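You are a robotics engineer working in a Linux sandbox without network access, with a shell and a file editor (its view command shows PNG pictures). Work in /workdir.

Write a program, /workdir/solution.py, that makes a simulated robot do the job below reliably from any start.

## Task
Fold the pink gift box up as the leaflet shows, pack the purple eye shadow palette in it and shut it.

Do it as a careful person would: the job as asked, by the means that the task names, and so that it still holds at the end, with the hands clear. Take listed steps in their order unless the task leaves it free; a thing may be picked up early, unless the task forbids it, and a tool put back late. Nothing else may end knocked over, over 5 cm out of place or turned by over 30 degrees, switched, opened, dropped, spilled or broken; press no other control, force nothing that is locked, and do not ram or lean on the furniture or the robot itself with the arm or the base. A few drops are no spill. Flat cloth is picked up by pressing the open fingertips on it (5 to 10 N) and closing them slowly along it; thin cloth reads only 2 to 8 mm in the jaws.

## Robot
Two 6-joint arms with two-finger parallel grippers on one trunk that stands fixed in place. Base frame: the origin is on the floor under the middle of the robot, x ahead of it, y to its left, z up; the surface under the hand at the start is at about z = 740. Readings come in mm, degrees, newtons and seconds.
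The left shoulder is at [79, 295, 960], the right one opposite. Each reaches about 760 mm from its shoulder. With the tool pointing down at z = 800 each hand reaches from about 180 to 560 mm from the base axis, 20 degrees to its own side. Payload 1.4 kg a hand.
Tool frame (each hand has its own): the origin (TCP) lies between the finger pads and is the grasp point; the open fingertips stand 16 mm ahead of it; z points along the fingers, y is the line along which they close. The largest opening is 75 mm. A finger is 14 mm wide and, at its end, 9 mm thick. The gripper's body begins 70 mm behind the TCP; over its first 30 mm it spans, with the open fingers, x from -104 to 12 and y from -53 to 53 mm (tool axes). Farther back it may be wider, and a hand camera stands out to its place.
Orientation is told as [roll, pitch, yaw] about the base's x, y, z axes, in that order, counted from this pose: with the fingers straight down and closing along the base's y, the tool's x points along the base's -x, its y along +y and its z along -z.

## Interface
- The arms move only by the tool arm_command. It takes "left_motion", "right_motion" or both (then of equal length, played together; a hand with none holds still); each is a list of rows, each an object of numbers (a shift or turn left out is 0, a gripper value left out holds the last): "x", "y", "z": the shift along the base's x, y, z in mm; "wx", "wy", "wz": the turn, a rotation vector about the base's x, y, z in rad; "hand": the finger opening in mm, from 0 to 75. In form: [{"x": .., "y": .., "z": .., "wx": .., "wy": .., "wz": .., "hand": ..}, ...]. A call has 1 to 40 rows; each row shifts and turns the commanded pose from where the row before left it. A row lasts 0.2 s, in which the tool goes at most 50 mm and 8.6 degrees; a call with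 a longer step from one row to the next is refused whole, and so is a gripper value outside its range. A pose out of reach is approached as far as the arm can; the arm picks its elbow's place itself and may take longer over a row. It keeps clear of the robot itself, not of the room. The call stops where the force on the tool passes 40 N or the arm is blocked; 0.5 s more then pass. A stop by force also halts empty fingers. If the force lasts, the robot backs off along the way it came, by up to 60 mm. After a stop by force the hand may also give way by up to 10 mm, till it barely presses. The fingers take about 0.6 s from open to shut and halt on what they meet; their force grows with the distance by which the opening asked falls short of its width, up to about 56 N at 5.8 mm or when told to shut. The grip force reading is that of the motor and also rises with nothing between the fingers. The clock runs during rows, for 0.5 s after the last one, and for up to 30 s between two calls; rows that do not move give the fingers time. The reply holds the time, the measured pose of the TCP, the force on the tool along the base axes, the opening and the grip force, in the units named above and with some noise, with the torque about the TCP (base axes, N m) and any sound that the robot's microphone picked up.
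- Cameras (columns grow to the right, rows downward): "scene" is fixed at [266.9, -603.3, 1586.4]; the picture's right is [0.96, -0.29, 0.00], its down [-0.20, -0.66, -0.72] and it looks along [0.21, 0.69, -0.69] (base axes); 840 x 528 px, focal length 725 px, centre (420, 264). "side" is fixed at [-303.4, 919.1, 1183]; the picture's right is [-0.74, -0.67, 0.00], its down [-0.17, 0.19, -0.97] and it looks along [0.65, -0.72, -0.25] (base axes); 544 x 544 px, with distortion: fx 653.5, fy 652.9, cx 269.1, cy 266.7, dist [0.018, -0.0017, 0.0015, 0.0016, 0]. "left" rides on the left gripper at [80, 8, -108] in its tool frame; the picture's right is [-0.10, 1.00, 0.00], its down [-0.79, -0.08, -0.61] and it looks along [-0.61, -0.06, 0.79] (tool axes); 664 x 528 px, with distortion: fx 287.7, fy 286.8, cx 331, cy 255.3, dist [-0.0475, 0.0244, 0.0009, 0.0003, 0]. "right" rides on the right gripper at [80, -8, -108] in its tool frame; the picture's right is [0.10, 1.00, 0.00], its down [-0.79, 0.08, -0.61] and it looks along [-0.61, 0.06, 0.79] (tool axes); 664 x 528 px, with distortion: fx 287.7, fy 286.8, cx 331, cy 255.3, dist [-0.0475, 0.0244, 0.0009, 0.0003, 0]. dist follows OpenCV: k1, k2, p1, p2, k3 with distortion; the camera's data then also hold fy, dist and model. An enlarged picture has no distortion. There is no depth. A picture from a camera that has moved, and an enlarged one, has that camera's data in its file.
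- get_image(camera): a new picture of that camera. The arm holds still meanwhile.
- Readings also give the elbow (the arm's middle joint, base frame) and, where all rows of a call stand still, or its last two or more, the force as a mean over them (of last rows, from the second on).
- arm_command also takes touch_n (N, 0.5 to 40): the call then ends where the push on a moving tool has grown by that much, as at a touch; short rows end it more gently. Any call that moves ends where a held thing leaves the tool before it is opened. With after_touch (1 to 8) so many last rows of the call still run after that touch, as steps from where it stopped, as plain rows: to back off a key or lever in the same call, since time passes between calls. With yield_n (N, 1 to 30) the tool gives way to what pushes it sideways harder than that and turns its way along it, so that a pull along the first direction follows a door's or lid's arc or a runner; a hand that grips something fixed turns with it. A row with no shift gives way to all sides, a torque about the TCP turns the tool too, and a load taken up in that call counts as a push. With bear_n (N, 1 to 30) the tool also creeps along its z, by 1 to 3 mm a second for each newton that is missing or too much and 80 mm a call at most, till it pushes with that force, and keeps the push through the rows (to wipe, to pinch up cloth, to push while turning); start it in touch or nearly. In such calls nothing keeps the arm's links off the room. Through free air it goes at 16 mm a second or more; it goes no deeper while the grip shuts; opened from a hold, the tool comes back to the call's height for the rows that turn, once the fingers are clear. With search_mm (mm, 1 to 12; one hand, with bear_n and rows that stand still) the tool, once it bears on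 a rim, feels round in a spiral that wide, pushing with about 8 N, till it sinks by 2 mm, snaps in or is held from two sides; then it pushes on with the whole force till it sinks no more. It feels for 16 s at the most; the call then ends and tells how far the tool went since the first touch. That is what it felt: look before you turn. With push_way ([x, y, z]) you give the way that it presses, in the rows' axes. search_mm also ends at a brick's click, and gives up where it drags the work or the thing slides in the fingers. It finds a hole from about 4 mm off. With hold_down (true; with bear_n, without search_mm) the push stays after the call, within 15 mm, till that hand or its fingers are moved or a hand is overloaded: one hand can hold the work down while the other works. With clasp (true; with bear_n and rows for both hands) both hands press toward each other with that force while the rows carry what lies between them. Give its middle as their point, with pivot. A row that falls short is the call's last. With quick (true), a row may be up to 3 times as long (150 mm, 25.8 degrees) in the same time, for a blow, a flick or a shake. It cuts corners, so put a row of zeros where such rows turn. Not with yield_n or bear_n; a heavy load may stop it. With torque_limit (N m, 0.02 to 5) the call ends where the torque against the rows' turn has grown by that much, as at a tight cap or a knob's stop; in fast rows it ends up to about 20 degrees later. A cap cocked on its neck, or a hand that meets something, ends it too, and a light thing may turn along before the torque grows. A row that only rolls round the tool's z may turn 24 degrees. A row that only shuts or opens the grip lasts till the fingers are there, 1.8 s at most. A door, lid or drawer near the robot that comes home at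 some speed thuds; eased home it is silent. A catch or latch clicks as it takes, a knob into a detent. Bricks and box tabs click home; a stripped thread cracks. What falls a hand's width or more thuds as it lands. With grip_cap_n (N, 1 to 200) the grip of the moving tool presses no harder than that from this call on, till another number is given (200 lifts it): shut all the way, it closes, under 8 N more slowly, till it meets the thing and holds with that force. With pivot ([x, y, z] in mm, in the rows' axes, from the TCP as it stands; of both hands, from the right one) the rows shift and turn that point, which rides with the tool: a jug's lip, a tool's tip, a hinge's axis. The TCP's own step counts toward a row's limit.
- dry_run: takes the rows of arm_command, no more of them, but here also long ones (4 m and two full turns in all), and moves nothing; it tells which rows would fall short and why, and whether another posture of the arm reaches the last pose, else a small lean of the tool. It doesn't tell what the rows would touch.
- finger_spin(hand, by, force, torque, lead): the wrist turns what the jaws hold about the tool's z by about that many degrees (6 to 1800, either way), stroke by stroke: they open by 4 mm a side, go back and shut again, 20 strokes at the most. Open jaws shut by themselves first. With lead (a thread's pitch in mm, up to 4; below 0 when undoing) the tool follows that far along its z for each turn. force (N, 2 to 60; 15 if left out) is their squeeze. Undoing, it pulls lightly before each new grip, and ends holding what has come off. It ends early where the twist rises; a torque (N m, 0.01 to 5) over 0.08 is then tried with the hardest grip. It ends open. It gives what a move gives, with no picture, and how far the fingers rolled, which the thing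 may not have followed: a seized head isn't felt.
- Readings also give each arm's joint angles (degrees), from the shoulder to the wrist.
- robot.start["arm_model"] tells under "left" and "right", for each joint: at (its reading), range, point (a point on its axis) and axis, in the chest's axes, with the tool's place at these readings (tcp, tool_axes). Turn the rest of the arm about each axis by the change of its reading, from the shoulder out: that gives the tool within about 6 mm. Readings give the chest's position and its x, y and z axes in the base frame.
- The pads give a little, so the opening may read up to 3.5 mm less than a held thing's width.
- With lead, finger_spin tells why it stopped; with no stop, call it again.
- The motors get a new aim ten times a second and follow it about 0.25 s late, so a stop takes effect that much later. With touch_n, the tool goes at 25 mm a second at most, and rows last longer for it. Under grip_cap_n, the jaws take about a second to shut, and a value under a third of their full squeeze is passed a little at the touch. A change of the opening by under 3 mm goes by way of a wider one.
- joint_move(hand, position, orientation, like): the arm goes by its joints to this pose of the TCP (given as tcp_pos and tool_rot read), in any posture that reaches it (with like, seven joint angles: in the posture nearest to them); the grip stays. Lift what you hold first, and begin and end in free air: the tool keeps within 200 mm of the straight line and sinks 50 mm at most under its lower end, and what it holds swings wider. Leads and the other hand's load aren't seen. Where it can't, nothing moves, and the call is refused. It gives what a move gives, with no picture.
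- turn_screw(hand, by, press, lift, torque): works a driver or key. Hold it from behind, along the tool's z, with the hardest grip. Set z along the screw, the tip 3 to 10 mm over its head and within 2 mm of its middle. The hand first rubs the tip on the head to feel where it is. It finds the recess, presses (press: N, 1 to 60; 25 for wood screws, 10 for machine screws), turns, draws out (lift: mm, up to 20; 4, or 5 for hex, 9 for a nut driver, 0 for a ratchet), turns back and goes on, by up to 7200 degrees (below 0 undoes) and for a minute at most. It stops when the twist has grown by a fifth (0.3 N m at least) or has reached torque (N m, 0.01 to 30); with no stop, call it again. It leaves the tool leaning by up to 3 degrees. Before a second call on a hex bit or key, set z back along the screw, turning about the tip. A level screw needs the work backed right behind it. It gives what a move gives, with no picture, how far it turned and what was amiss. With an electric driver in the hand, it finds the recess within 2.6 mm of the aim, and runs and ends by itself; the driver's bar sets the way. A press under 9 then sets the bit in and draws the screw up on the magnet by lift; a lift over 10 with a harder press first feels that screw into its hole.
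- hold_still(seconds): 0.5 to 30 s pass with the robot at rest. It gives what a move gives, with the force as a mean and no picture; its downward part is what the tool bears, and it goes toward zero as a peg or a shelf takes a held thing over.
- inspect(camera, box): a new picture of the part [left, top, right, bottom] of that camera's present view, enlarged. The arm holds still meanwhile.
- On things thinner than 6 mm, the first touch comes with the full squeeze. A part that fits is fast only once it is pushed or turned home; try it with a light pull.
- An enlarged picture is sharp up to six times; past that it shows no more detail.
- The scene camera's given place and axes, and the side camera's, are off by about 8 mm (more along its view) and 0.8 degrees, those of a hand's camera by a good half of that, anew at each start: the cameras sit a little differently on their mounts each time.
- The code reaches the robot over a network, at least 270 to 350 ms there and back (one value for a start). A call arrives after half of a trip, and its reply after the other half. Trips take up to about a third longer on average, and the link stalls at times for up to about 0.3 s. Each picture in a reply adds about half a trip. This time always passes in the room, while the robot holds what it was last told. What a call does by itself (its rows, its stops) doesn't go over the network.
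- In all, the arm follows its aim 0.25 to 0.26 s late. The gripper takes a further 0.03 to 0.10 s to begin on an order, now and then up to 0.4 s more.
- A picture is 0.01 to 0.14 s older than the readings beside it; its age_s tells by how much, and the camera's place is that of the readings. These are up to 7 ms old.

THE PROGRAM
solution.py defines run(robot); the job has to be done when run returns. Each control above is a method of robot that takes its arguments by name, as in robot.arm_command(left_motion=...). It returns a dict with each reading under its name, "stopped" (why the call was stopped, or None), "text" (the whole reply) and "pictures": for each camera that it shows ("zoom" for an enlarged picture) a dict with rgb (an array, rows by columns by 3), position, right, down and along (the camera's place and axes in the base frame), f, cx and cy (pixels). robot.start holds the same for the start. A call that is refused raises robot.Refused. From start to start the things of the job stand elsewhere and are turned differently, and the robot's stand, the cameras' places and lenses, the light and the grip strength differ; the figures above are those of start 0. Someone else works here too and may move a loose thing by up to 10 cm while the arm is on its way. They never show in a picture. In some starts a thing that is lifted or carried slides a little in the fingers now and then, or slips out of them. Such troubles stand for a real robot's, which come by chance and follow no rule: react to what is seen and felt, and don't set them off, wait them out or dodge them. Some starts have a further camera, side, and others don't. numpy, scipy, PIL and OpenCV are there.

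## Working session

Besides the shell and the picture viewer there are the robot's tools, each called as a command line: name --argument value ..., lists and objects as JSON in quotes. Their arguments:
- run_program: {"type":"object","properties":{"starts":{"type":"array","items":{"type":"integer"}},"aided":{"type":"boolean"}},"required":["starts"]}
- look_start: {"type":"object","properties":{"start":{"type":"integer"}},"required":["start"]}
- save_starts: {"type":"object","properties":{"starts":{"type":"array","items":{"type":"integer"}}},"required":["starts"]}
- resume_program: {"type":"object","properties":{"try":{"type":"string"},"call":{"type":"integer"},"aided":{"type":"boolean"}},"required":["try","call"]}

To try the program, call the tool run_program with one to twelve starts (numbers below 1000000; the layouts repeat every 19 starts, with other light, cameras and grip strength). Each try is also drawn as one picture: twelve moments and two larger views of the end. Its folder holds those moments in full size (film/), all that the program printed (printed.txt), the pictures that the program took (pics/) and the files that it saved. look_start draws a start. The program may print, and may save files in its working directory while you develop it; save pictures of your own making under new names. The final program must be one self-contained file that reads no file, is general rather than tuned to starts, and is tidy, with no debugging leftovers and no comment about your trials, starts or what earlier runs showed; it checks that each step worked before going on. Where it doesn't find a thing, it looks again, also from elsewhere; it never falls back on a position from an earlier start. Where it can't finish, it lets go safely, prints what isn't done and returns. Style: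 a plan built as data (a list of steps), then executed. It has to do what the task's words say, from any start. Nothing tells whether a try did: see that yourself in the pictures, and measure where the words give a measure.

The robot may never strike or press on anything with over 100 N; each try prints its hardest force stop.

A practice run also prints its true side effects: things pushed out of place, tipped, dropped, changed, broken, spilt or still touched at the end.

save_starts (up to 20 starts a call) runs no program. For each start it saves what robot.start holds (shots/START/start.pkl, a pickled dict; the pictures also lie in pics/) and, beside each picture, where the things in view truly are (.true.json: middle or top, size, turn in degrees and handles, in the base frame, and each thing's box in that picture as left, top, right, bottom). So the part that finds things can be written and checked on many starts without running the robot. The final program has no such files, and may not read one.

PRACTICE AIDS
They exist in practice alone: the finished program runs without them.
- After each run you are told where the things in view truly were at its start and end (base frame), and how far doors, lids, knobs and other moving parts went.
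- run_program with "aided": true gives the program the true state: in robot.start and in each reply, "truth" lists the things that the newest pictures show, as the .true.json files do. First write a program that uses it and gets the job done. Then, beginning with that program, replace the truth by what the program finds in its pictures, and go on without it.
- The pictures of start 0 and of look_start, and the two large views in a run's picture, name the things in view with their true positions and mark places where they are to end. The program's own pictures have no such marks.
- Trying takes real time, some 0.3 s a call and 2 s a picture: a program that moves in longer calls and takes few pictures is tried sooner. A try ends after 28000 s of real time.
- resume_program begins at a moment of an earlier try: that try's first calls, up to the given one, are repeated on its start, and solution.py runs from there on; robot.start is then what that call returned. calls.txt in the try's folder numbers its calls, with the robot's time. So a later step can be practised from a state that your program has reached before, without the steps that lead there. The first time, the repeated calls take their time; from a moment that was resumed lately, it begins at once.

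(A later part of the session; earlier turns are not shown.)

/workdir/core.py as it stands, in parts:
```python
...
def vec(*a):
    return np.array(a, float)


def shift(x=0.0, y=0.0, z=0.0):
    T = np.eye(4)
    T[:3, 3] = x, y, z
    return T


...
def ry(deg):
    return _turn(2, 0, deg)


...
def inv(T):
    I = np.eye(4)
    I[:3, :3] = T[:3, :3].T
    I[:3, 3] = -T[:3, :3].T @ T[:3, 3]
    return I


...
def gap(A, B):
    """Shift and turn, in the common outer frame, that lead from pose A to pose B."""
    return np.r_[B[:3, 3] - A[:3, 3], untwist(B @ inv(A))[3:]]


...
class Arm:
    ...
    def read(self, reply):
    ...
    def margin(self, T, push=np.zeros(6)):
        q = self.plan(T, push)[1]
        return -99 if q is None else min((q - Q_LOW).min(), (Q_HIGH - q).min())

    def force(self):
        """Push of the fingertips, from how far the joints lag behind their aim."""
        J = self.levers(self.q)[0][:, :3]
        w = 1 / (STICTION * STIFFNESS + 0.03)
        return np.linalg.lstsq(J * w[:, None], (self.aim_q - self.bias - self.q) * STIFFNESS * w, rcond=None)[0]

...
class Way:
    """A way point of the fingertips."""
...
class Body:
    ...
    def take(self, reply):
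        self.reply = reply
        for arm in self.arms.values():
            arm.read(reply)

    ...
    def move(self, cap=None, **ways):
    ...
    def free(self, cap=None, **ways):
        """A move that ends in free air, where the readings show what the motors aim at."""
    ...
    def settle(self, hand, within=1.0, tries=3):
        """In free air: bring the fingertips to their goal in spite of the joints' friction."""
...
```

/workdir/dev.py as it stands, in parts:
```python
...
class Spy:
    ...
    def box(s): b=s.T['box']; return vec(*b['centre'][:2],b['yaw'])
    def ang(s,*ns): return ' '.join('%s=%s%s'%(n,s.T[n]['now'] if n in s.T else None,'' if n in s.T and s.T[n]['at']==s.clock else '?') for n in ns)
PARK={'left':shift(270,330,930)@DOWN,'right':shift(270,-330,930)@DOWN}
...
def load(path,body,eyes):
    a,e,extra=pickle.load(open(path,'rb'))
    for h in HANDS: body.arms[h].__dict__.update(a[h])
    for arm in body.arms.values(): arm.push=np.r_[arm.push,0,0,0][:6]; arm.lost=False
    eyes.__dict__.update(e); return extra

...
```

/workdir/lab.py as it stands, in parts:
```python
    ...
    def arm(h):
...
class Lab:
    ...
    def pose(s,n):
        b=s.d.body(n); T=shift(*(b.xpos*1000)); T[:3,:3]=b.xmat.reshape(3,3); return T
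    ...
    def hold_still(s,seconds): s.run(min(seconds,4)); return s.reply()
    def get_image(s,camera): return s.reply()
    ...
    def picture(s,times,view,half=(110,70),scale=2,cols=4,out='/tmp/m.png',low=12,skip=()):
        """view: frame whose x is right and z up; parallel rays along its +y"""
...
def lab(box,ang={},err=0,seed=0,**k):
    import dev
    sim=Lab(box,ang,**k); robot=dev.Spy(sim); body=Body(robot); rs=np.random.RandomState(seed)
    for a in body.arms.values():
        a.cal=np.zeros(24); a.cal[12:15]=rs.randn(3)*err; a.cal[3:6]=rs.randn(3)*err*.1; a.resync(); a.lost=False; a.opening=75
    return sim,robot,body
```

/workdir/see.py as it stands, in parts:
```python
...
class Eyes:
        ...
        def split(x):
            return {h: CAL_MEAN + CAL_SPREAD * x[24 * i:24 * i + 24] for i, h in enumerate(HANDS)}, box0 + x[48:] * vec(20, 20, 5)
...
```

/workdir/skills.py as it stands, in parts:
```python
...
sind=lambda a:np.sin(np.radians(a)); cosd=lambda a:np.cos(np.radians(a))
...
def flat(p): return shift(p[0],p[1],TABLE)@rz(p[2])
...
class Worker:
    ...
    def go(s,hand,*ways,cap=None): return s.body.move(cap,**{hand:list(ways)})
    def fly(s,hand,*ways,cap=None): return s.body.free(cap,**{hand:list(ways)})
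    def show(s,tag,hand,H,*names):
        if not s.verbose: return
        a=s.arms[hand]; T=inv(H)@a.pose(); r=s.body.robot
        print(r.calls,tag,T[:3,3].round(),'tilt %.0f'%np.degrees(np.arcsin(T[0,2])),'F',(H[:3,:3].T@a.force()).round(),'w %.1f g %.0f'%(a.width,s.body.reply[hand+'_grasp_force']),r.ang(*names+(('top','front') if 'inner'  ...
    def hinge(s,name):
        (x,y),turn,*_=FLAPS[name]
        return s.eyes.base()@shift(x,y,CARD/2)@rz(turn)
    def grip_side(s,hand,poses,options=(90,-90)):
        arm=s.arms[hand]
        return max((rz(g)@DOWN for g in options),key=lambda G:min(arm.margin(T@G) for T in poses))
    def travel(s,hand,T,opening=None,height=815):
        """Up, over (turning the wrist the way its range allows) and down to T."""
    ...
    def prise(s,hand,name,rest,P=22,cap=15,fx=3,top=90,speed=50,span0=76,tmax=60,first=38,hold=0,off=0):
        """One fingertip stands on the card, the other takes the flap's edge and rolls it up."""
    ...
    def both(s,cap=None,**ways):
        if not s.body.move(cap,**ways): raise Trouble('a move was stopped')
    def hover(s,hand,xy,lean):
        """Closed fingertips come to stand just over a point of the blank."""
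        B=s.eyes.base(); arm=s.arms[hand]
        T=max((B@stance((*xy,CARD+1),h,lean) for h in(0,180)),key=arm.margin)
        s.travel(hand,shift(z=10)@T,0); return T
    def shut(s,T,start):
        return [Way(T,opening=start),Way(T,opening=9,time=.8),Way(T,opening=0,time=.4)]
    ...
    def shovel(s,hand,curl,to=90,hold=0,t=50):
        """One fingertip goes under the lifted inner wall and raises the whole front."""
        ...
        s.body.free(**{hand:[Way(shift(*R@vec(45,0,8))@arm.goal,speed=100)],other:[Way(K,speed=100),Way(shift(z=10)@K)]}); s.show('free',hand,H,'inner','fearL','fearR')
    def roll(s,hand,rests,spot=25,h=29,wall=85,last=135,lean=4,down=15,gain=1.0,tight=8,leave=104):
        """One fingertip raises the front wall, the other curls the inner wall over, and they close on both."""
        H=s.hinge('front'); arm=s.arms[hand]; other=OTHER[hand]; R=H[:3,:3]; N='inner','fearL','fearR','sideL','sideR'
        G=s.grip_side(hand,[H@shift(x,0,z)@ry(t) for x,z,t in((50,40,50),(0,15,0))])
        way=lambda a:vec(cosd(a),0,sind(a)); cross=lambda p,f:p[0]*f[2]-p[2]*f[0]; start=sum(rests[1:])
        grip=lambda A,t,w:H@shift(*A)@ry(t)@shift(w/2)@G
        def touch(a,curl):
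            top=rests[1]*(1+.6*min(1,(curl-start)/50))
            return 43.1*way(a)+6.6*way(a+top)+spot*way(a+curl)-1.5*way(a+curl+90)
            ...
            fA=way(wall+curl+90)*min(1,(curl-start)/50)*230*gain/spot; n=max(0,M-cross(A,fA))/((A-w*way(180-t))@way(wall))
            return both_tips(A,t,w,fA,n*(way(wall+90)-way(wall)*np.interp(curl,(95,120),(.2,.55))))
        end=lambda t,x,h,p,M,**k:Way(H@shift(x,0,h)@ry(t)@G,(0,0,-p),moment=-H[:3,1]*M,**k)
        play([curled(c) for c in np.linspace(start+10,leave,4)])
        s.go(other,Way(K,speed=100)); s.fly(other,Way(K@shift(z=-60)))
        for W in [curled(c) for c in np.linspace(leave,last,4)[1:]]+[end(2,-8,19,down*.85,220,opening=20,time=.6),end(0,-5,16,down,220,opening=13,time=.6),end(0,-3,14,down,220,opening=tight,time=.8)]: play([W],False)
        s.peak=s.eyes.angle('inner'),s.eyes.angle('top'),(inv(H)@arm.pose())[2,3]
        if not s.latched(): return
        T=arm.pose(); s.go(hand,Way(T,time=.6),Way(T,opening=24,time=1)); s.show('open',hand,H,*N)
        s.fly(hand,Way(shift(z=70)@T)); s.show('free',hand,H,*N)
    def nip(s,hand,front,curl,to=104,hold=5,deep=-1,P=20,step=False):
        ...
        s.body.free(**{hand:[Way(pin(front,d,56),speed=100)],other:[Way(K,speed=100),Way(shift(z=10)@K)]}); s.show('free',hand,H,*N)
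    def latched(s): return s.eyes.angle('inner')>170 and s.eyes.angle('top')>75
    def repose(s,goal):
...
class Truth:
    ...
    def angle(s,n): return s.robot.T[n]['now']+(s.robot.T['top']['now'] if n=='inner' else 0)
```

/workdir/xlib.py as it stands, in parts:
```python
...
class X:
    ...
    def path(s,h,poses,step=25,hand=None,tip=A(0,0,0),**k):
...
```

View /workdir/start0/pics/000_scene.png

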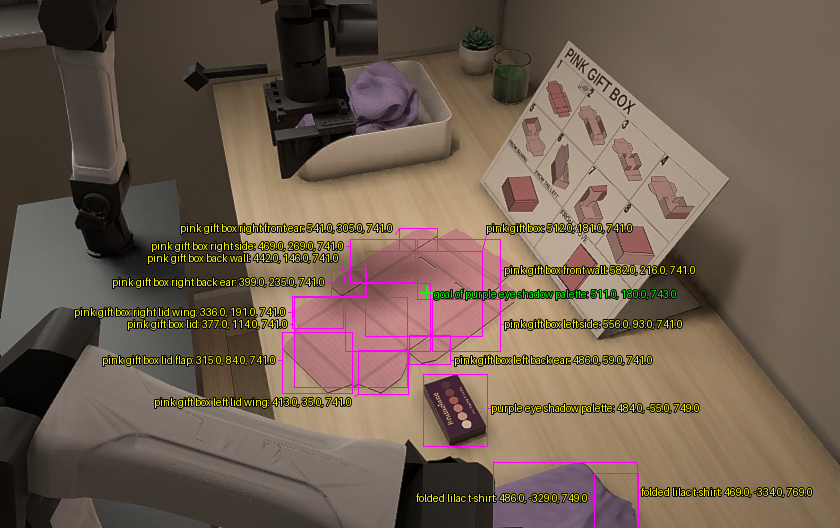

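```bash
cd /workdir; cp skills.py /tmp/skills_ctx6.py; python3 - <<'E'
import re
s=open('skills.py').read()
a=s.index("    def roll(s,hand"); b=s.index("    def latched(s)")
new='''    def roll(s,hand,rests,spot=26,h=29,wall=85,last=135,lean=4,down=15,gain=1.0,tight=8,leave=200,step=False):
        """One fingertip backs the front wall, the other curls the inner wall over, and they close on both."""
        H=s.hinge('front'); arm=s.arms[hand]; other=OTHER[hand]; R=H[:3,:3]; N='inner','fearL','fearR','sideL','sideR'
        G=s.grip_side(hand,[H@shift(x,0,z)@ry(t) for x,z,t in((50,40,50),(0,15,0))])
        way=lambda a:vec(cosd(a),0,sind(a)); cross=lambda p,f:p[0]*f[2]-p[2]*f[0]; start=sum(rests[1:])
        grip=lambda A,t,w:H@shift(*A)@ry(t)@shift(w/2)@G
        def touch(a,curl):
            top=rests[1]+(88-rests[1])*min(1,max(0,curl-start)/45)
            return 43.1*way(a)+6.6*way(a+top)+spot*way(a+curl)-1.5*way(a+curl+90)
        def both_tips(A,t,w,fA,fB,time=.5): return Way(grip(A,t,w),np.r_[R@(fA+fB),R@np.cross(way(180-t)*w/2,fA-fB)],opening=round(w),time=time)
        K=s.hover(other,(0,2),(0,25)); P=vec(0,0,-20); Z=np.zeros(3)
        def play(W,held=True):
            for part in([[w] for w in W] if step else [W]):
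                s.both(**{hand:part,**({other:[Way(K,P-w.push[:3]*vec(.4,.4,0),time=w.time) for w in part]} if held else {})}); s.show('curl',hand,H,*N)
                if step and s.verbose: print('      miss',(R.T@gap(arm.goal,arm.pose())[:3]).round(1),(R.T@arm.push[:3]).round(1))
        back=lambda x,z:vec(x,0,z)+40*way(128)
        def hold(a,M):
            B=h*way(a)-1.5*way(a+90); A=B+40*way(128); share=np.interp(a,(74,85),(0,.8))
            fA=way(a+start+90)*(1-share)*M*gain/55; fB=vec(-1,0,-.2)*share*M*gain/h
            return both_tips(A,52,40,fA,fB,.7)
        s.travel(hand,grip(back(64,25),52,40),40); s.body.settle(hand,1.5)
        s.both(cap=200,**{other:[Way(K,speed=40),Way(K,P)],hand:[Way(grip(back(44,25),52,40))]})
        play([hold(64,70),hold(74,135),hold(wall,190)])
        M=190*gain
        def curled(curl):
            A=touch(wall,curl); d=A-h*way(wall)+1.5*way(wall+90); t=max(lean,np.degrees(np.arctan2(d[2],-d[0]))); w=(d@way(wall+90))/cosd(t-90+wall)
            fA=way(wall+curl+90)*min(1,(curl-start)/50)*230*gain/spot; n=max(0,M-cross(A,fA))/((A-w*way(180-t))@way(wall))
            return both_tips(A,t,w,fA,n*(way(wall+90)-way(wall)*np.interp(curl,(95,120),(.2,.55))))
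        end=lambda t,x,h,p,M,**k:Way(H@shift(x,0,h)@ry(t)@G,(0,0,-p),moment=-H[:3,1]*M,**k)
        play([curled(c) for c in np.linspace(start+8,last,7)])
        play([end(2,-8,19,down*.85,220,opening=20,time=.6),end(0,-5,16,down,220,opening=13,time=.6),end(0,-3,14,down,220,opening=tight,time=.8)])
        s.peak=s.eyes.angle('inner'),s.eyes.angle('top'),(inv(H)@arm.pose())[2,3]
        if not s.latched(): return
        T=arm.pose(); s.body.move(**{hand:[Way(T,time=.6),Way(T,opening=24,time=1)],other:[Way(K,speed=100)]}); s.show('open',hand,H,*N)
        s.body.free(**{hand:[Way(shift(z=70)@T)],other:[Way(K@shift(z=-60))]}); s.show('free',hand,H,*N)
    def nip(s,hand,front,curl,to=104,hold=5,deep=-1,P=20,step=False):
        """Pinch the inner wall together with the narrow top strip, and bend the strip's own crease."""
        H=s.hinge('front'); R=H[:3,:3]; arm=s.arms[hand]; way=lambda a:vec(cosd(a),0,sind(a)); N='inner','fearL','fearR'
        G=s.grip_side(hand,[H@shift(35,0,z)@ry(90-d) for d,z in((front+curl,30),(100,15))])@shift(8)
        pin=lambda a,d,r=0:H@shift(*43.1*way(a))@ry(90-d)@shift(z=r-deep)@G
        turn=lambda a,d,p,**k:Way(pin(a,d),R@vec(.1*p,0,-p),moment=-H[:3,1]*20*p,**k)
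        d=front+curl; to=next(t for t in range(to,80,-2) if arm.margin(pin(12,t),turn(12,t,P).push)>2)
        s.travel(hand,pin(front,d,56),32); s.go(hand,Way(pin(front,d,16))); s.body.settle(hand)
        s.go(hand,*s.shut(pin(front,d),32),cap=200); s.show('pinch',hand,H,*N)
        W=[turn(front-8,d+6,.6*P)]+[turn(a,t,p,speed=70) for a,t,p in zip((25,15,10,10),np.linspace(d+15,to,4),(.8*P,P,P,.8*P))]
        for part in([[w] for w in W] if step else [W]): s.both(**{hand:part}); s.show('bent',hand,H,*N)
        s.peak=s.eyes.angle('inner'),s.eyes.angle('top')
        if hold: s.body.take(s.body.robot.hold_still(seconds=hold))
        d=min(front+55,to)
        s.go(hand,Way(pin(front-4,d),(0,0,-1),speed=70),Way(pin(front-4,d),opening=40,time=.6))
        s.fly(hand,Way(pin(front,d,56),speed=100)); s.show('free',hand,H,*N)
'''
open('skills.py','w').write(s[:a]+new+s[b:])
E
cat > /tmp/t7.py <<'E'
import sys; sys.path.insert(0,'/workdir')
from lab import *; from dev import *; from skills import *
ST={'sideR':84,'sideL':84,'fearL':76,'fearR':76,'bearL':76,'bearR':76,'top':2,'inner':12,'front':0}
k=eval(sys.argv[1]); ST.update(k.pop('st',{}))
sim,robot,body=lab(k.pop('box',(360,98,-13)),ST,err=0); w=Worker(body,Truth(robot)); H=w.hinge('front'); A=lambda:[max(0,robot.T[n]['now']) for n in('front','top','inner')]
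w.shovel('right',w.eyes.angle('inner'),to=k.pop('up',85),hold=3); w.travel('left',PARK['left']); t0=sim.d.time
w.nip('right',A()[0],A()[1]+A()[2],step=True,**k)
w.roll('right',A(),wall=85); print(w.peak)
t=[f[0] for f in sim.frames if f[0]>t0 and any('rB' in k or 'rA' in k for k in f[3])]
sim.picture(t[::len(t)//16+1],H,half=(100,60),scale=2,low=8,skip=('motor','cam','wrist','fore','left'))
E
time python3 /tmp/t7.py "dict()"
```

```text
5 up [-30.  -1.  92.] tilt -51 F [-6.  0. -2.] w 54.1 g 1 inner=20.0 fL=91.5 fR=91.5 top=9.4 front=90.8 [360.  98. -13.]
8 free [76.  1. 76.] tilt -50 F [ 1. -0.  0.] w 54.0 g 0 inner=12.0 fL=80.6 fR=80.6 top=2.0 front=51.2 [360.  98. -13.]
13 pinch [23. -9. 37.] tilt -26 F [-0.  0. -1.] w 2.9 g 56 inner=2.0 fL=81.8 fR=81.8 top=4.4 front=58.0 [361.  98. -13.]
14 bent [34. -8. 27.] tilt -18 F [  2.  -0. -13.] w 3.8 g 56 inner=13.3 fL=79.7 fR=79.6 top=20.7 front=46.1 [360.  98. -13.]
15 bent [ 48. -10.   1.] tilt -8 F [ 4. -0. -9.] w 3.6 g 56 inner=11.8 fL=79.5 fR=79.5 top=71.7 front=46.1 [356.  78. -14.]
16 bent [ 49. -10.   1.] tilt 0 F [  4.  -0. -16.] w 3.6 g 56 inner=12.6 fL=79.6 fR=79.6 top=78.7 front=46.8 [355.  76. -14.]
17 bent [ 49. -10.   3.] tilt 7 F [  3.  -0. -18.] w 3.5 g 56 inner=13.1 fL=79.4 fR=79.4 top=85.0 front=45.7 [355.  77. -14.]
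   NOTE 18 ['HIT rbody-sideR 1.5']
18 bent [ 48. -10.   7.] tilt 15 F [  2.  -0. -15.] w 3.5 g 56 inner=15.1 fL=78.9 fR=78.5 top=86.5 front=42.9 [356.  82. -14.]Traceback (most recent call last):
  File "/tmp/t7.py", line 7, in <module>
    w.nip('right',A()[0],A()[1]+A()[2],step=True,**k)
    ~~~~~^^^^^^^^^^^^^^^^^^^^^^^^^^^^^^^^^^^^^^^^^^^^
  File "/workdir/skills.py", line 207, in nip
    s.fly(hand,Way(pin(front,d,56),speed=100)); s.show('free',hand,H,*N)
    ~~~~~^^^^^^^^^^^^^^^^^^^^^^^^^^^^^^^^^^^^^
  File "/workdir/skills.py", line 13, in fly
    def fly(s,hand,*ways,cap=None): return s.body.free(cap,**{hand:list(ways)})
                                           ~~~~~~~~~~~^^^^^^^^^^^^^^^^^^^^^^^^^
  File "/workdir/core.py", line 262, in free
    done = self.move(cap, **ways)
  File "/workdir/core.py", line 245, in move
    plans = {h: self._rows(self.arms[h], t + t[-1:] * (n - len(t))) for h, t in tracks.items()}
                ~~~~~~~~~~^^^^^^^^^^^^^^^^^^^^^^^^^^^^^^^^^^^^^^^^^
  File "/workdir/core.py", line 229, in _rows
    raise Trouble("the %s arm cannot reach %s" % (arm.hand, T[:3, 3].round()))
core.Trouble: the right arm cannot reach [337.  32. 830.]

real	0m24.103s
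user	0m21.911s
sys	0m0.319s
```

View /tmp/m.png

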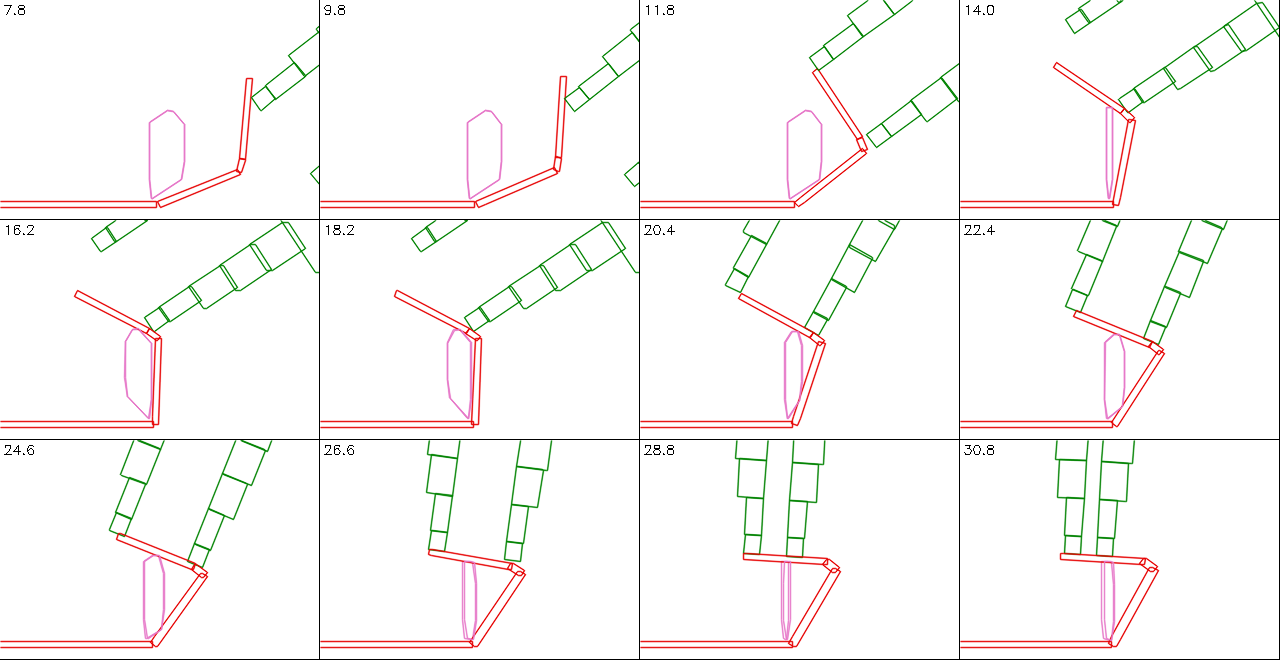

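```bash
cd /workdir; sed -i 's/d=min(front+55,to)/d=min(front+55,98)/' skills.py; time python3 /tmp/t7.py "dict()" | tail -n +8
```

```text
   NOTE 18 ['HIT rbody-sideR 1.5']
18 bent [ 48. -10.   7.] tilt 15 F [  2.  -0. -15.] w 3.5 g 56 inner=15.1 fL=78.9 fR=78.5 top=86.5 front=42.9 [356.  82. -14.]
21 free [18. -7. 92.] tilt 8 F [-0. -0.  1.] w 40.0 g 0 inner=12.0 fL=79.9 fR=79.1 top=50.3 front=51.1 [359.  94. -13.]
26 curl [-8. -0. 44.] tilt -52 F [-6. -0. -2.] w 40.2 g 2 inner=13.3 fL=87.5 fR=87.5 sL=83.0 sR=83.0 top=55.0 front=83.4 
27 curl [-13.  -0.  29.] tilt -5 F [ -1.  -0. -11.] w 30.4 g 4 inner=29.5 fL=89.3 fR=89.3 sL=90.0 sR=90.0 top=93.3 front=88.6 
   NOTE 28 ['HIT lbody-rbody 5.7', 'click']
28 curl [-4. -0. 23.] tilt -0 F [  0.  -0. -19.] w 9.5 g 15 inner=90.0 fL=89.6 fR=89.6 sL=89.8 sR=89.8 top=90.0 front=89.9 
29 open [-3. -0. 23.] tilt -0 F [0. 0. 1.] w 24.0 g 0 inner=89.9 fL=89.6 fR=89.6 sL=89.8 sR=89.8 top=89.9 front=89.9 [359.  95. -13.]
30 free [-4.  1. 94.] tilt -0 F [0. 0. 1.] w 24.0 g 0 inner=89.9 fL=89.6 fR=89.6 sL=89.8 sR=89.8 top=89.9 front=89.9 [359.  95. -13.]
(np.float64(180.0), np.float64(90.0), np.float64(22.86279103151196))
real	0m42.360s
user	0m39.226s
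sys	0m0.190s
```

View /tmp/m.png

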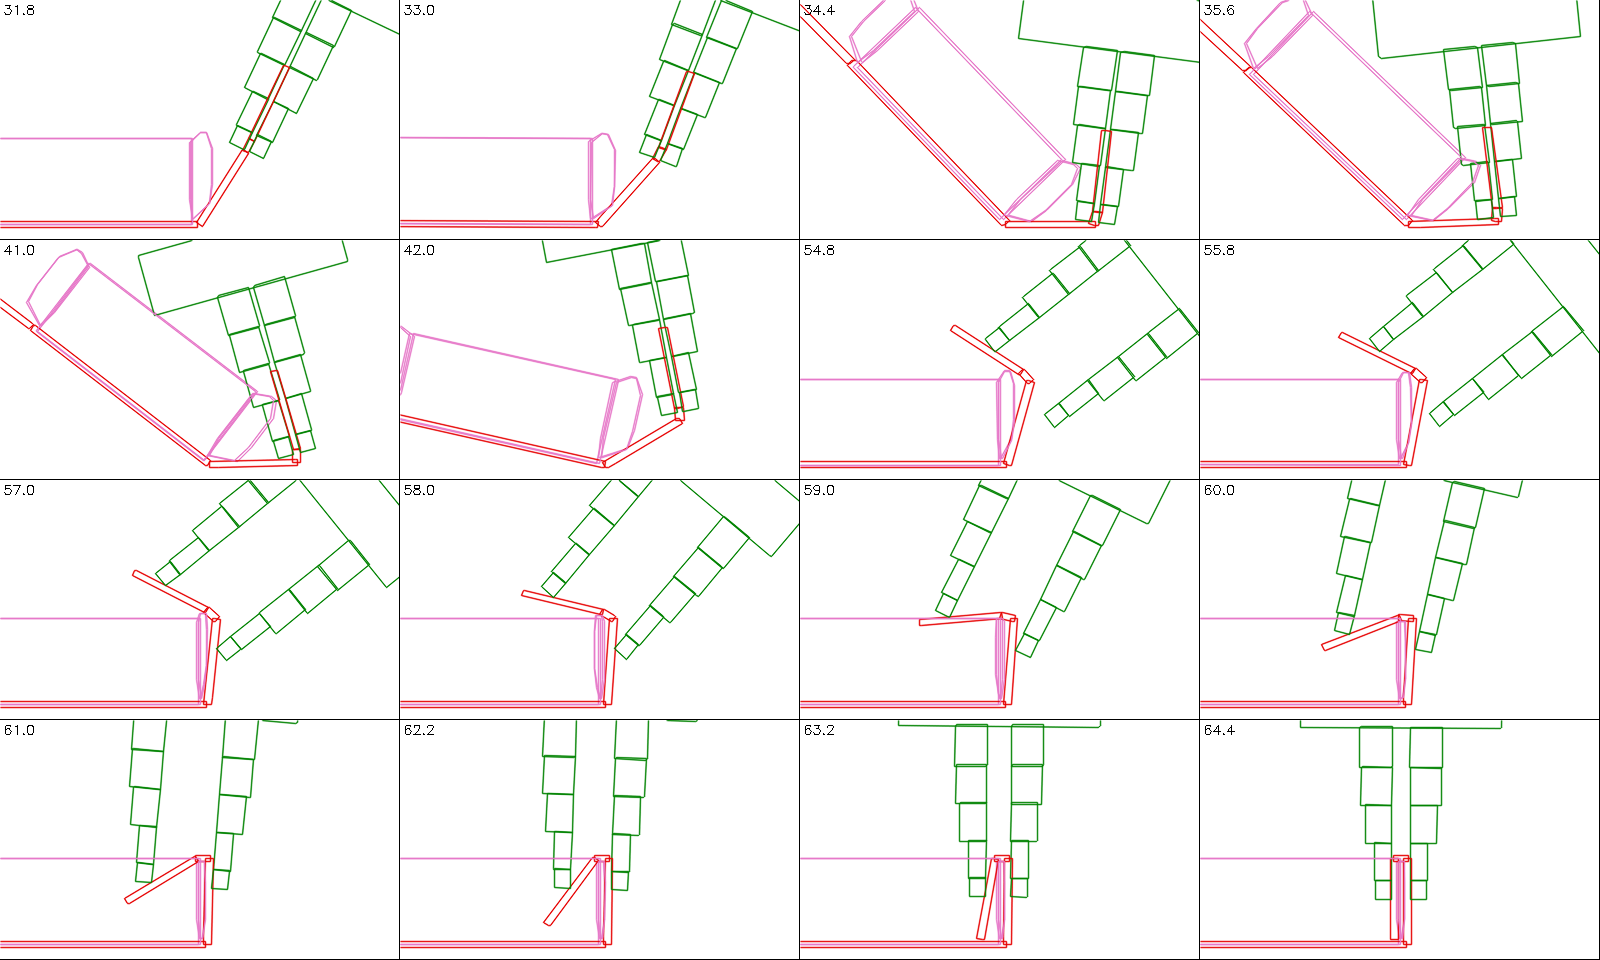

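```bash
cd /workdir; python3 - <<'E'
s=open('skills.py').read()
s=s.replace("""        play([curled(c) for c in np.linspace(start+8,last,7)])
        play([end(2,-8,19,down*.85,220,opening=20,time=.6),end(0,-5,16,down,220,opening=13,time=.6),end(0,-3,14,down,220,opening=tight,time=.8)])""","""        play([curled(c) for c in np.linspace(start+8,leave,5)])
        s.go(other,Way(K,speed=100)); s.fly(other,Way(K@shift(z=-50)),Way(shift(*R@vec(-50,0,0))@K@shift(z=-50),speed=150))
        play([curled(c) for c in np.linspace(leave,last,3)[1:]]+[end(2,-8,19,down*.85,220,opening=20,time=.6),end(0,-5,16,down,220,opening=13,time=.6),end(0,-3,14,down,220,opening=tight,time=.8)],False)""")
s=s.replace("leave=200","leave=112")
s=s.replace("""s.body.move(**{hand:[Way(T,time=.6),Way(T,opening=24,time=1)],other:[Way(K,speed=100)]}); s.show('open',hand,H,*N)
        s.body.free(**{hand:[Way(shift(z=70)@T)],other:[Way(K@shift(z=-60))]}); s.show('free',hand,H,*N)""","""s.go(hand,Way(T,time=.6),Way(T,opening=24,time=1)); s.show('open',hand,H,*N)
        s.fly(hand,Way(shift(z=70)@T)); s.show('free',hand,H,*N)""")
open('skills.py','w').write(s)
E
cat > solution.py <<'E'
import sys; sys.path.insert(0,'/workdir')
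from dev import *
@session
def run(robot,body,eyes):
  tr=Truth(robot,eyes.off,-3.5); w=Worker(body,tr)
  park=lambda h:w.travel(h,PARK[h]); see=lambda:robot.get_image(camera='scene')
  see(); A=lambda:[max(0,robot.T[n]['now']) for n in('front','top','inner')]
  for _ in range(3):
    w.prise('left','inner',max(0,tr.angle('inner')),span0=73,tmax=27,first=48,top=52,speed=30); park('left'); see()
    if tr.angle('inner')>11: break
  w.shovel('right',tr.angle('inner'),to=72,hold=5); park('left'); see(); print('SHOVELLED',robot.calls)
  w.nip('right',A()[0],A()[1]+A()[2],step=True); see(); print('NIPPED',robot.calls)
  if A()[1]>35: w.roll('right',A(),step=True)
  park('right'); park('left'); see(); print(robot.calls,robot.box(),robot.ang('front','top','inner','sideL','sideR','fearL','fearR'))
E
python3 /tmp/t7.py "dict()" | tail -n 7; cat resume.txt
```

```text
26 curl [-8. -0. 44.] tilt -52 F [-6. -0. -2.] w 40.2 g 2 inner=13.3 fL=87.5 fR=87.5 sL=83.0 sR=83.0 top=55.0 front=83.4 
27 curl [-13.  -0.  32.] tilt -16 F [ 2. -0. -9.] w 33.3 g 3 inner=23.6 fL=88.7 fR=88.7 sL=89.5 sR=89.5 top=90.0 front=86.1 
   NOTE 30 ['click']
30 curl [ 3. -0.  2.] tilt 1 F [  1.  -0. -12.] w 9.9 g 18 inner=90.1 fL=89.6 fR=89.6 sL=89.9 sR=89.9 top=90.1 front=90.1 
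31 open [2. 0. 2.] tilt 1 F [ 0.  0. -1.] w 24.0 g 0 inner=89.9 fL=89.6 fR=89.6 sL=89.8 sR=89.8 top=89.9 front=89.9 [356.  91. -11.]
32 free [ 2.  0. 73.] tilt 1 F [0. 0. 1.] w 24.0 g 0 inner=89.9 fL=89.6 fR=89.6 sL=89.8 sR=89.8 top=89.9 front=89.9 [356.  91. -11.]
(np.float64(180.2), np.float64(90.1), np.float64(1.7168786686490876))
032_start7 158
```

resume_program --try "032_start7" --call 158 --aided true

```text
start 7: the program ran to its end; ended at 610 s after 60 calls; force stops 0; side effects: gift box front is still touched; gift box inner is still touched; picture: runs/036_start7/film.png
truly, at the start (base frame, mm): pink gift box middle [373.0, 186.0, 741.0], turned -96.0 degrees; purple eye shadow palette middle [352.0, -36.0, 749.0], turned 166.0 degrees; pink gift box inside top [374.0, 186.0, 743.0], turned -96.0 degrees; pink gift box right front ear middle [283.0, 97.0, 741.0], turned to -0.0 degrees (shut 90.0, open 0.0); pink gift box right side middle [363.0, 88.0, 741.0], turned to -0.0 degrees (shut 90.0, open 0.0); pink gift box left front ear middle [303.0, 292.0, 741.0], turned to -0.0 degrees (shut 90.0, open 0.0); pink gift box front wall middle [295.0, 194.0, 741.0], turned to -0.0 degrees (shut 90.0, open 0.0); pink gift box wall top middle [270.0, 197.0, 741.0], turned to -0.0 degrees (shut 90.0, open 0.0); pink gift box left side middle [383.0, 284.0, 741.0], turned to -0.0 degrees (shut 90.0, open 0.0); pink gift box inner wall middle [246.0, 199.0, 741.0], turned to 0.0 degrees (shut 90.0, open 0.0); pink gift box right back ear middle [440.0, 81.0, 741.0], turned to 0.0 degrees (shut 90.0, open 0.0); pink gift box left back ear middle [460.0, 275.0, 741.0], turned to 0.0 degrees (shut 90.0, open 0.0); pink gift box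 back wall middle [451.0, 178.0, 741.0], turned to -0.0 degrees (shut 90.0, open 0.0); pink gift box right lid wing middle [517.0, 83.0, 741.0], turned to 0.0 degrees (shut 90.0, open 0.0); pink gift box left lid wing middle [535.0, 257.0, 741.0], turned to 0.0 degrees (shut 90.0, open 0.0); folded lilac t-shirt middle [369.0, -284.0, 769.0], turned -89.0 degrees
truly, at the end (base frame, mm): pink gift box middle [272.0, -284.0, 933.0], turned -1.0 degrees; purple eye shadow palette middle [521.0, -87.0, 756.0], turned 137.0 degrees; pink gift box inside top [272.0, -282.0, 934.0], turned -1.0 degrees; pink gift box front wall middle [271.0, -340.0, 955.0], turned to 89.9 degrees (shut 90.0, open 0.0); pink gift box inner wall middle [271.0, -334.0, 957.0], turned to 108.1 degrees (shut 90.0, open 0.0); pink gift box wall top middle [271.0, -337.0, 977.0], turned to 72.1 degrees (shut 90.0, open 0.0); pink gift box left front ear middle [221.0, -336.0, 954.0], turned to 89.6 degrees (shut 90.0, open 0.0); pink gift box right front ear middle [320.0, -338.0, 955.0], turned to 89.6 degrees (shut 90.0, open 0.0); pink gift box left side middle [195.0, -283.0, 954.0], turned to 89.9 degrees (shut 90.0, open 0.0); pink gift box right side middle [348.0, -285.0, 954.0], turned to 90.0 degrees (shut 90.0, open 0.0); pink gift box left back ear middle [220.0, -224.0, 953.0], turned to 75.4 degrees (shut 90.0, open 0.0); pink gift box right back ear middle [325.0, -225.0, 954.0], turned to 75.7 degrees (shut 90.0, open 0.0); pink gift box back wall middle [273.0, -206.0, 929.0], turned to -8.8 degrees (shut 90.0, open 0.0); pink gift box lid middle [274.0, -134.0, 915.0], turned to -2.3 degrees (shut 90.0, open 0.0); pink gift box left lid wing middle [187.0, -131.0, 914.0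], turned to 0.1 degrees (shut 90.0, open 0.0); folded lilac t-shirt middle [378.0, -267.0, 769.0], turned -92.0 degrees
truly, parts that move: pink gift box right front ear turns from 90 (shut) to 0 (open) degrees: -0 at the start, -0 to 99.8 on the way, 89.6 at the end; pink gift box right side turns from 90 (shut) to 0 (open) degrees: -0 at the start, -0 to 91.6 on the way, 90 at the end; pink gift box left front ear turns from 90 (shut) to 0 (open) degrees: -0 at the start, -0 to 90.1 on the way, 89.6 at the end; pink gift box front wall turns from 90 (shut) to 0 (open) degrees: -0 at the start, -1.5 to 90.6 on the way, 89.9 at the end; pink gift box wall top turns from 90 (shut) to 0 (open) degrees: -0 at the start, -0 to 90.9 on the way, 72.1 at the end; pink gift box left side turns from 90 (shut) to 0 (open) degrees: -0 at the start, -0 to 90.3 on the way, 89.9 at the end; pink gift box inner wall turns from 90 (shut) to 0 (open) degrees: 0 at the start, 0 to 109.3 on the way, 108.1 at the end; pink gift box right back ear turns from 90 (shut) to 0 (open) degrees: 0 at the start, 0 to 76.7 on the way, 75.7 at the end
ED 194
   NOTE 195 ['left hand out of reach, approached as far as the arm can: row 9 (row 9: the arm would meet the other arm; short by 21.0 mm and 2.0 degrees)']
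201 curl [-1. -0. 44.] tilt -52 F [-0.  0. -1.] w 40.4 g 0 inner=13.6 fL=81.4 fR=79.5 sL=77.6 sR=73.9 top=62.3 front=61.8 
      miss [-2.9 -0.5  3.1] [-1.   0.  -0.7]
202 curl [-4. -1. 42.] tilt -52 F [-0.  0. -1.] w 40.5 g 0 inner=14.4 fL=81.9 fR=80.1 sL=77.6 sR=73.9 top=66.9 front=63.4 
      miss [-1.3 -0.9 -0.8] [-1.7 -0.  -1.7]
203 curl [-16.  -1.  49.] tilt -53 F [-1.  0.  1.] w 40.1 g 1 inner=13.7 fL=84.9 fR=84.2 sL=77.6 sR=73.9 top=56.6 front=73.1 
      miss [-7.5 -0.8  4.6] [-5.6  0.  -1.6]
204 curl [-18.  -0.  50.] tilt -49 F [-1.  0.  1.] w 40.3 g 0 inner=13.6 fL=85.7 fR=88.1 sL=77.6 sR=73.9 top=56.5 front=76.0 
      miss [-8.3 -0.1  6.1] [-4.9  0.  -1.7]
205 curl [-20.   0.  46.] tilt -41 F [ 1.  0. -2.] w 40.3 g 1 inner=17.1 fL=86.6 fR=90.3 sL=79.8 sR=77.7 top=63.6 front=76.0 
      miss [-8.7  0.1  4.9] [-2.9 -0.  -3.4]
206 curl [-19.   0.  43.] tilt -33 F [ 1.  0. -5.] w 40.7 g 2 inner=21.2 fL=86.5 fR=89.0 sL=83.2 sR=82.6 top=72.9 front=73.2 
      miss [-6.5  0.2  3.9] [-1.2  0.  -5.3]
207 curl [-17.   1.  37.] tilt -24 F [ 2. -0. -7.] w 36.7 g 3 inner=24.1 fL=88.3 fR=88.3 sL=89.9 sR=89.9 top=88.0 front=70.0 
      miss [-4.5  1.5  1.1] [ 0.  -0.  -7.2]
208 curl [-18.   1.  39.] tilt -17 F [  2.  -0. -11.] w 33.7 g 6 inner=28.7 fL=88.4 fR=88.4 sL=90.0 sR=90.0 top=85.0 front=70.3 
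      miss [-5.7  0.8  5.7] [ 0.8  0.  -9.1]
211 curl [-19.  -0.  40.] tilt -9 F [  1.   0. -13.] w 33.9 g 5 inner=37.8 fL=89.7 fR=89.5 sL=90.1 sR=90.1 top=78.6 front=71.7 
      miss [-7.5 -0.2  9.6] [-0.2 -0.  -9.7]
212 curl [-18.  -1.  39.] tilt -6 F [ -1.   0. -13.] w 29.6 g 9 inner=59.0 fL=90.1 fR=89.8 sL=90.2 sR=90.2 top=63.7 front=74.5 
      miss [-8.1 -0.7 12.1] [ -1.8  -0.  -10.1]
213 curl [-20.  -0.  41.] tilt -5 F [  1.   0. -19.] w 22.8 g 11 inner=85.4 fL=89.1 fR=88.9 sL=90.3 sR=90.2 top=44.8 front=78.8 
      miss [-12.3  -0.1  21.5] [  0.    0.  -12.8]
214 curl [-2. -2.  4.] tilt 1 F [  2.   0. -12.] w 13.1 g 0 inner=108.1 fL=89.6 fR=89.6 sL=90.0 sR=90.1 top=69.7 front=89.8 
      miss [  2.7  -1.7 -12. ] [  0.   0. -15.]
215 curl [-2. -1.  4.] tilt 1 F [  2.   0. -13.] w 8.8 g 19 inner=109.3 fL=90.0 fR=90.0 sL=90.0 sR=90.1 top=70.8 front=90.6 
      miss [ 0.7 -0.8 -9.8] [  0.   0. -15.]
218 [ 272. -284.   -1.] front=89.9 top=72.1 inner=108.1 sideL=89.9 sideR=90.0 fearL=89.6 fearR=89.6
```

```bash
cd /workdir; head -24 runs/036_start7/printed.txt; grep -n -i "click\|sound\|heard" runs/036_start7/calls.txt | head; python3 - <<'E'
import pickle
L=pickle.load(open('runs/036_start7/log.pkl','rb'))
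for c in range(212,217): print(c,[l for l in L[c][1]['text'].split('\n') if not l.startswith(('left_','right_','chest'))], [k for k in L[c][1] if not k.startswith(('left_','right_','chest'))])
E
```

```text
162 shut [15. -0. -0.] tilt -2 F [ -1.   1. -21.] w 62.8 g 13 inner=0.6 top=0.8 front=-0.1 [360.  87. -13.]
163 roll [11.  0. 17.] tilt 27 F [ -4.   1. -15.] w 53.6 g 9 inner=31.9 top=14.1 front=-0.1 [360.  87. -13.]
165 free [18. -2. 55.] tilt -0 F [ 0. -0.  1.] w 75.1 g 0 inner=10.2 top=2.5 front=-0.0 [365.  96. -14.]
174 up [-29.   4. 110.] tilt -55 F [-1.  0.  1.] w 53.5 g 0 inner=18.0 fL=88.9 fR=88.8 top=6.7 front=87.2 [365.  96. -14.]
177 free [80. -2. 69.] tilt -50 F [4. 0. 3.] w 53.6 g 0 inner=12.9 fL=78.1 fR=76.0 top=2.6 front=48.5 [365.  96. -14.]
SHOVELLED 179
185 pinch [26. -9. 34.] tilt -26 F [1. 0. 1.] w 2.1 g 51 inner=6.2 fL=78.2 fR=76.1 top=9.3 front=48.9 [366.  97. -14.]
186 bent [ 56. -10.   6.] tilt -14 F [ 3. -1. -6.] w 2.2 g 51 inner=8.8 fL=76.5 fR=72.8 top=61.9 front=29.3 [360.  78. -15.]
187 bent [ 57. -11.   2.] tilt -7 F [  4.  -0. -11.] w 2.2 g 50 inner=9.9 fL=76.4 fR=72.5 top=72.9 front=27.9 [359.  76. -15.]
188 bent [ 56. -10.   3.] tilt 0 F [  4.  -0. -17.] w 2.2 g 51 inner=11.4 fL=76.4 fR=66.5 top=79.8 front=26.4 [359.  76. -15.]
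189 bent [ 56. -10.   3.] tilt 9 F [  4.  -0. -18.] w 2.2 g 51 inner=11.4 fL=76.4 fR=67.7 top=87.9 front=31.1 [359.  74. -15.]
190 bent [ 56. -11.   7.] tilt 17 F [  3.  -0. -15.] w 2.2 g 51 inner=11.3 fL=76.4 fR=67.7 top=90.5 front=31.1 [359.  77. -15.]
193 free [19. -6. 90.] tilt 8 F [-0. -0.  0.] w 40.4 g 0 inner=9.0 fL=76.4 fR=69.0 top=52.3 front=36.2 [364.  92. -14.]
NIPPED 194
   NOTE 195 ['left hand out of reach, approached as far as the arm can: row 9 (row 9: the arm would meet the other arm; short by 21.0 mm and 2.0 degrees)']
201 curl [-1. -0. 44.] tilt -52 F [-0.  0. -1.] w 40.4 g 0 inner=13.6 fL=81.4 fR=79.5 sL=77.6 sR=73.9 top=62.3 front=61.8 
      miss [-2.9 -0.5  3.1] [-1.   0.  -0.7]
202 curl [-4. -1. 42.] tilt -52 F [-0.  0. -1.] w 40.5 g 0 inner=14.4 fL=81.9 fR=80.1 sL=77.6 sR=73.9 top=66.9 front=63.4 
      miss [-1.3 -0.9 -0.8] [-1.7 -0.  -1.7]
203 curl [-16.  -1.  49.] tilt -53 F [-1.  0.  1.] w 40.1 g 1 inner=13.7 fL=84.9 fR=84.2 sL=77.6 sR=73.9 top=56.6 front=73.1 
      miss [-7.5 -0.8  4.6] [-5.6  0.  -1.6]
204 curl [-18.  -0.  50.] tilt -49 F [-1.  0.  1.] w 40.3 g 0 inner=13.6 fL=85.7 fR=88.1 sL=77.6 sR=73.9 top=56.5 front=76.0 
      miss [-8.3 -0.1  6.1] [-4.9  0.  -1.7]
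205 curl [-20.   0.  46.] tilt -41 F [ 1.  0. -2.] w 40.3 g 1 inner=17.1 fL=86.6 fR=90.3 sL=79.8 sR=77.7 top=63.6 front=76.0 
212 ['clock: 596.8', "right joints allow a turn about the tool's z of: [60.0, -30.0]"] ['stopped', 'text', 'clock', "right joints allow a turn about the tool's z of"]
213 ['clock: 598.3', "right joints allow a turn about the tool's z of: [60.0, -20.0]"] ['stopped', 'text', 'clock', "right joints allow a turn about the tool's z of"]
214 ['clock: 600.3', "right joints allow a turn about the tool's z of: [60.0, -20.0]"] ['stopped', 'text', 'clock', "right joints allow a turn about the tool's z of"]
215 ['clock: 602.0', "right joints allow a turn about the tool's z of: [60.0, -30.0]"] ['stopped', 'text', 'clock', "right joints allow a turn about the tool's z of"]
216 ['clock: 607.0', "right joints allow a turn about the tool's z of: [130.0, -110.0]"] ['stopped', 'text', 'clock', "right joints allow a turn about the tool's z of"]
```

View /workdir/runs/036_start7/film.png

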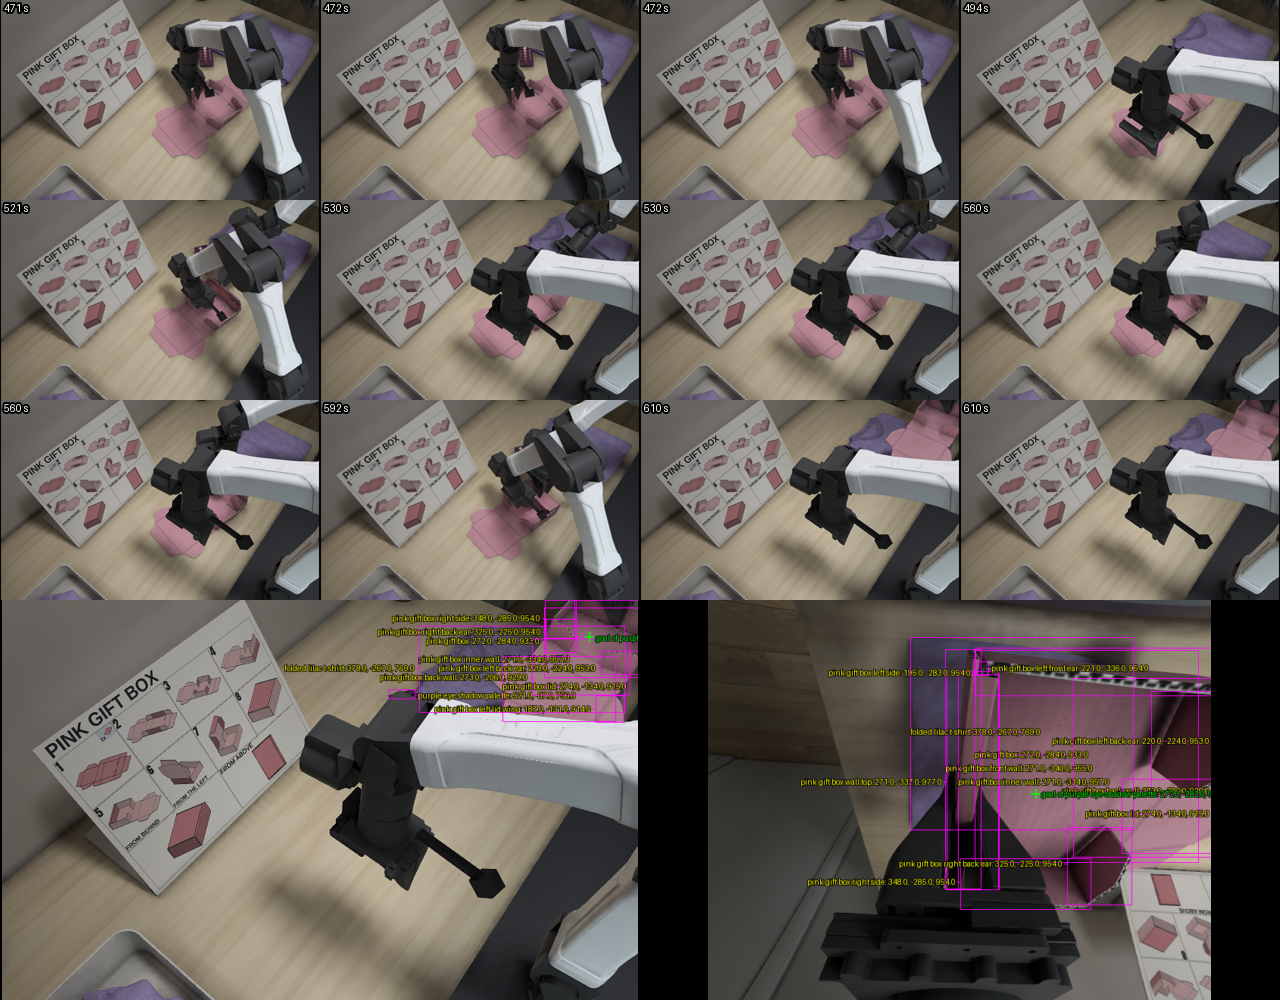

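```bash
cd /workdir; python3 - <<'E'
import sys; sys.path.insert(0,'/workdir')
from dev import *
run='036_start7'; S=pickle.load(open('runs/%s/states.pkl'%run,'rb')); L=pickle.load(open('runs/%s/log.pkl'%run,'rb'))
for c in range(194,217):
    a,e,T=pickle.loads(S[c]); b=T['box']
    if c==194: B0=flat(vec(*b['centre'][:2],b['yaw'])+e['off'])@shift(0,0,-3.5); print(b, e['off'])
    arm=Arm.__new__(Arm); arm.__dict__.update(a['left'])
    print(c,b['centre'],b['yaw'],'frontmid',T['front']['centre'],'holder',(inv(B0)@arm.pose())[:3,3].round(),arm.force().round(),arm.lost,L[c][0])
E
```

```text
{'name': 'pink gift box', 'centre': [364.0, 92.0, 742.0], 'size': [153.0, 113.0, 3.0], 'yaw': -14.0, 'tilt': 0, 'foot_top_z': [740.0, 743.0], 'at': 559.4} [-5.6  6.7  1.1]
194 [364.0, 92.0, 742.0] -14.0 frontmid [346.0, 20.0, 754.0] holder [-139.  207.  193.] [-0. -0.  1.] False get_image
195 [364.0, 92.0, 742.0] -14.0 frontmid [346.0, 20.0, 754.0] holder [-13.  47. 104.] [0. 0. 0.] True arm_command
196 [368.0, 93.0, 742.0] -12.0 frontmid [353.0, 20.0, 754.0] holder [-13.  47. 104.] [ 0. -0. -0.] True arm_command
197 [368.0, 93.0, 742.0] -12.0 frontmid [353.0, 20.0, 754.0] holder [-13.  47. 104.] [ 0. -0. -0.] True arm_command
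198 [368.0, 93.0, 742.0] -12.0 frontmid [353.0, 20.0, 754.0] holder [-13.  47. 104.] [ 0. -0. -0.] True arm_command
199 [368.0, 93.0, 742.0] -12.0 frontmid [353.0, 20.0, 754.0] holder [-13.  47. 104.] [-0. -0. -0.] True arm_command
200 [372.0, 104.0, 741.0] -13.0 frontmid [356.0, 32.0, 755.0] holder [1. 3. 4.] [  1.  -2. -22.] True arm_command
201 [372.0, 104.0, 741.0] -13.0 frontmid [357.0, 39.0, 761.0] holder [0. 2. 4.] [  1.  -1. -21.] True arm_command
202 [372.0, 104.0, 741.0] -13.0 frontmid [357.0, 39.0, 761.0] holder [0. 2. 4.] [  1.  -2. -21.] True arm_command
203 [372.0, 104.0, 741.0] -13.0 frontmid [358.0, 43.0, 762.0] holder [0. 3. 4.] [  0.  -3. -21.] True arm_command
204 [372.0, 104.0, 741.0] -13.0 frontmid [358.0, 44.0, 763.0] holder [0. 2. 4.] [  1.  -3. -21.] True arm_command
205 [372.0, 104.0, 741.0] -13.0 frontmid [358.0, 44.0, 763.0] holder [0. 2. 4.] [  1.  -2. -21.] True arm_command
206 [372.0, 104.0, 741.0] -13.0 frontmid [358.0, 43.0, 762.0] holder [1. 3. 4.] [  1.  -2. -21.] True arm_command
207 [372.0, 104.0, 741.0] -13.0 frontmid [358.0, 41.0, 762.0] holder [1. 3. 4.] [  1.  -1. -21.] True arm_command
208 [372.0, 104.0, 741.0] -13.0 frontmid [358.0, 42.0, 762.0] holder [1. 3. 4.] [  1.  -1. -21.] True arm_command
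209 [372.0, 104.0, 741.0] -13.0 frontmid [358.0, 42.0, 762.0] holder [1. 2. 9.] [-0. -1. -2.] True arm_command
210 [372.0, 104.0, 741.0] -13.0 frontmid [358.0, 42.0, 762.0] holder [-1. 72. 48.] [0. 0. 0.] False arm_command
211 [372.0, 104.0, 741.0] -13.0 frontmid [358.0, 42.0, 762.0] holder [-1. 73. 48.] [-0.  0.  0.] False arm_command
212 [372.0, 104.0, 741.0] -13.0 frontmid [358.0, 43.0, 762.0] holder [-1. 73. 48.] [-0. -0.  0.] False arm_command
213 [373.0, 105.0, 741.0] -13.0 frontmid [359.0, 46.0, 763.0] holder [-1. 73. 47.] [-0.  0.  0.] False arm_command
214 [366.0, 88.0, 741.0] -14.0 frontmid [352.0, 33.0, 763.0] holder [-1. 73. 47.] [-0.  0.  0.] False arm_command
215 [366.0, 88.0, 741.0] -14.0 frontmid [352.0, 33.0, 763.0] holder [-1. 73. 47.] [-0. -0.  0.] False arm_command
216 [272.0, -284.0, 933.0] -1.0 frontmid [271.0, -340.0, 955.0] holder [-0. 69. 50.] [ 0.  0. -1.] False arm_command
```

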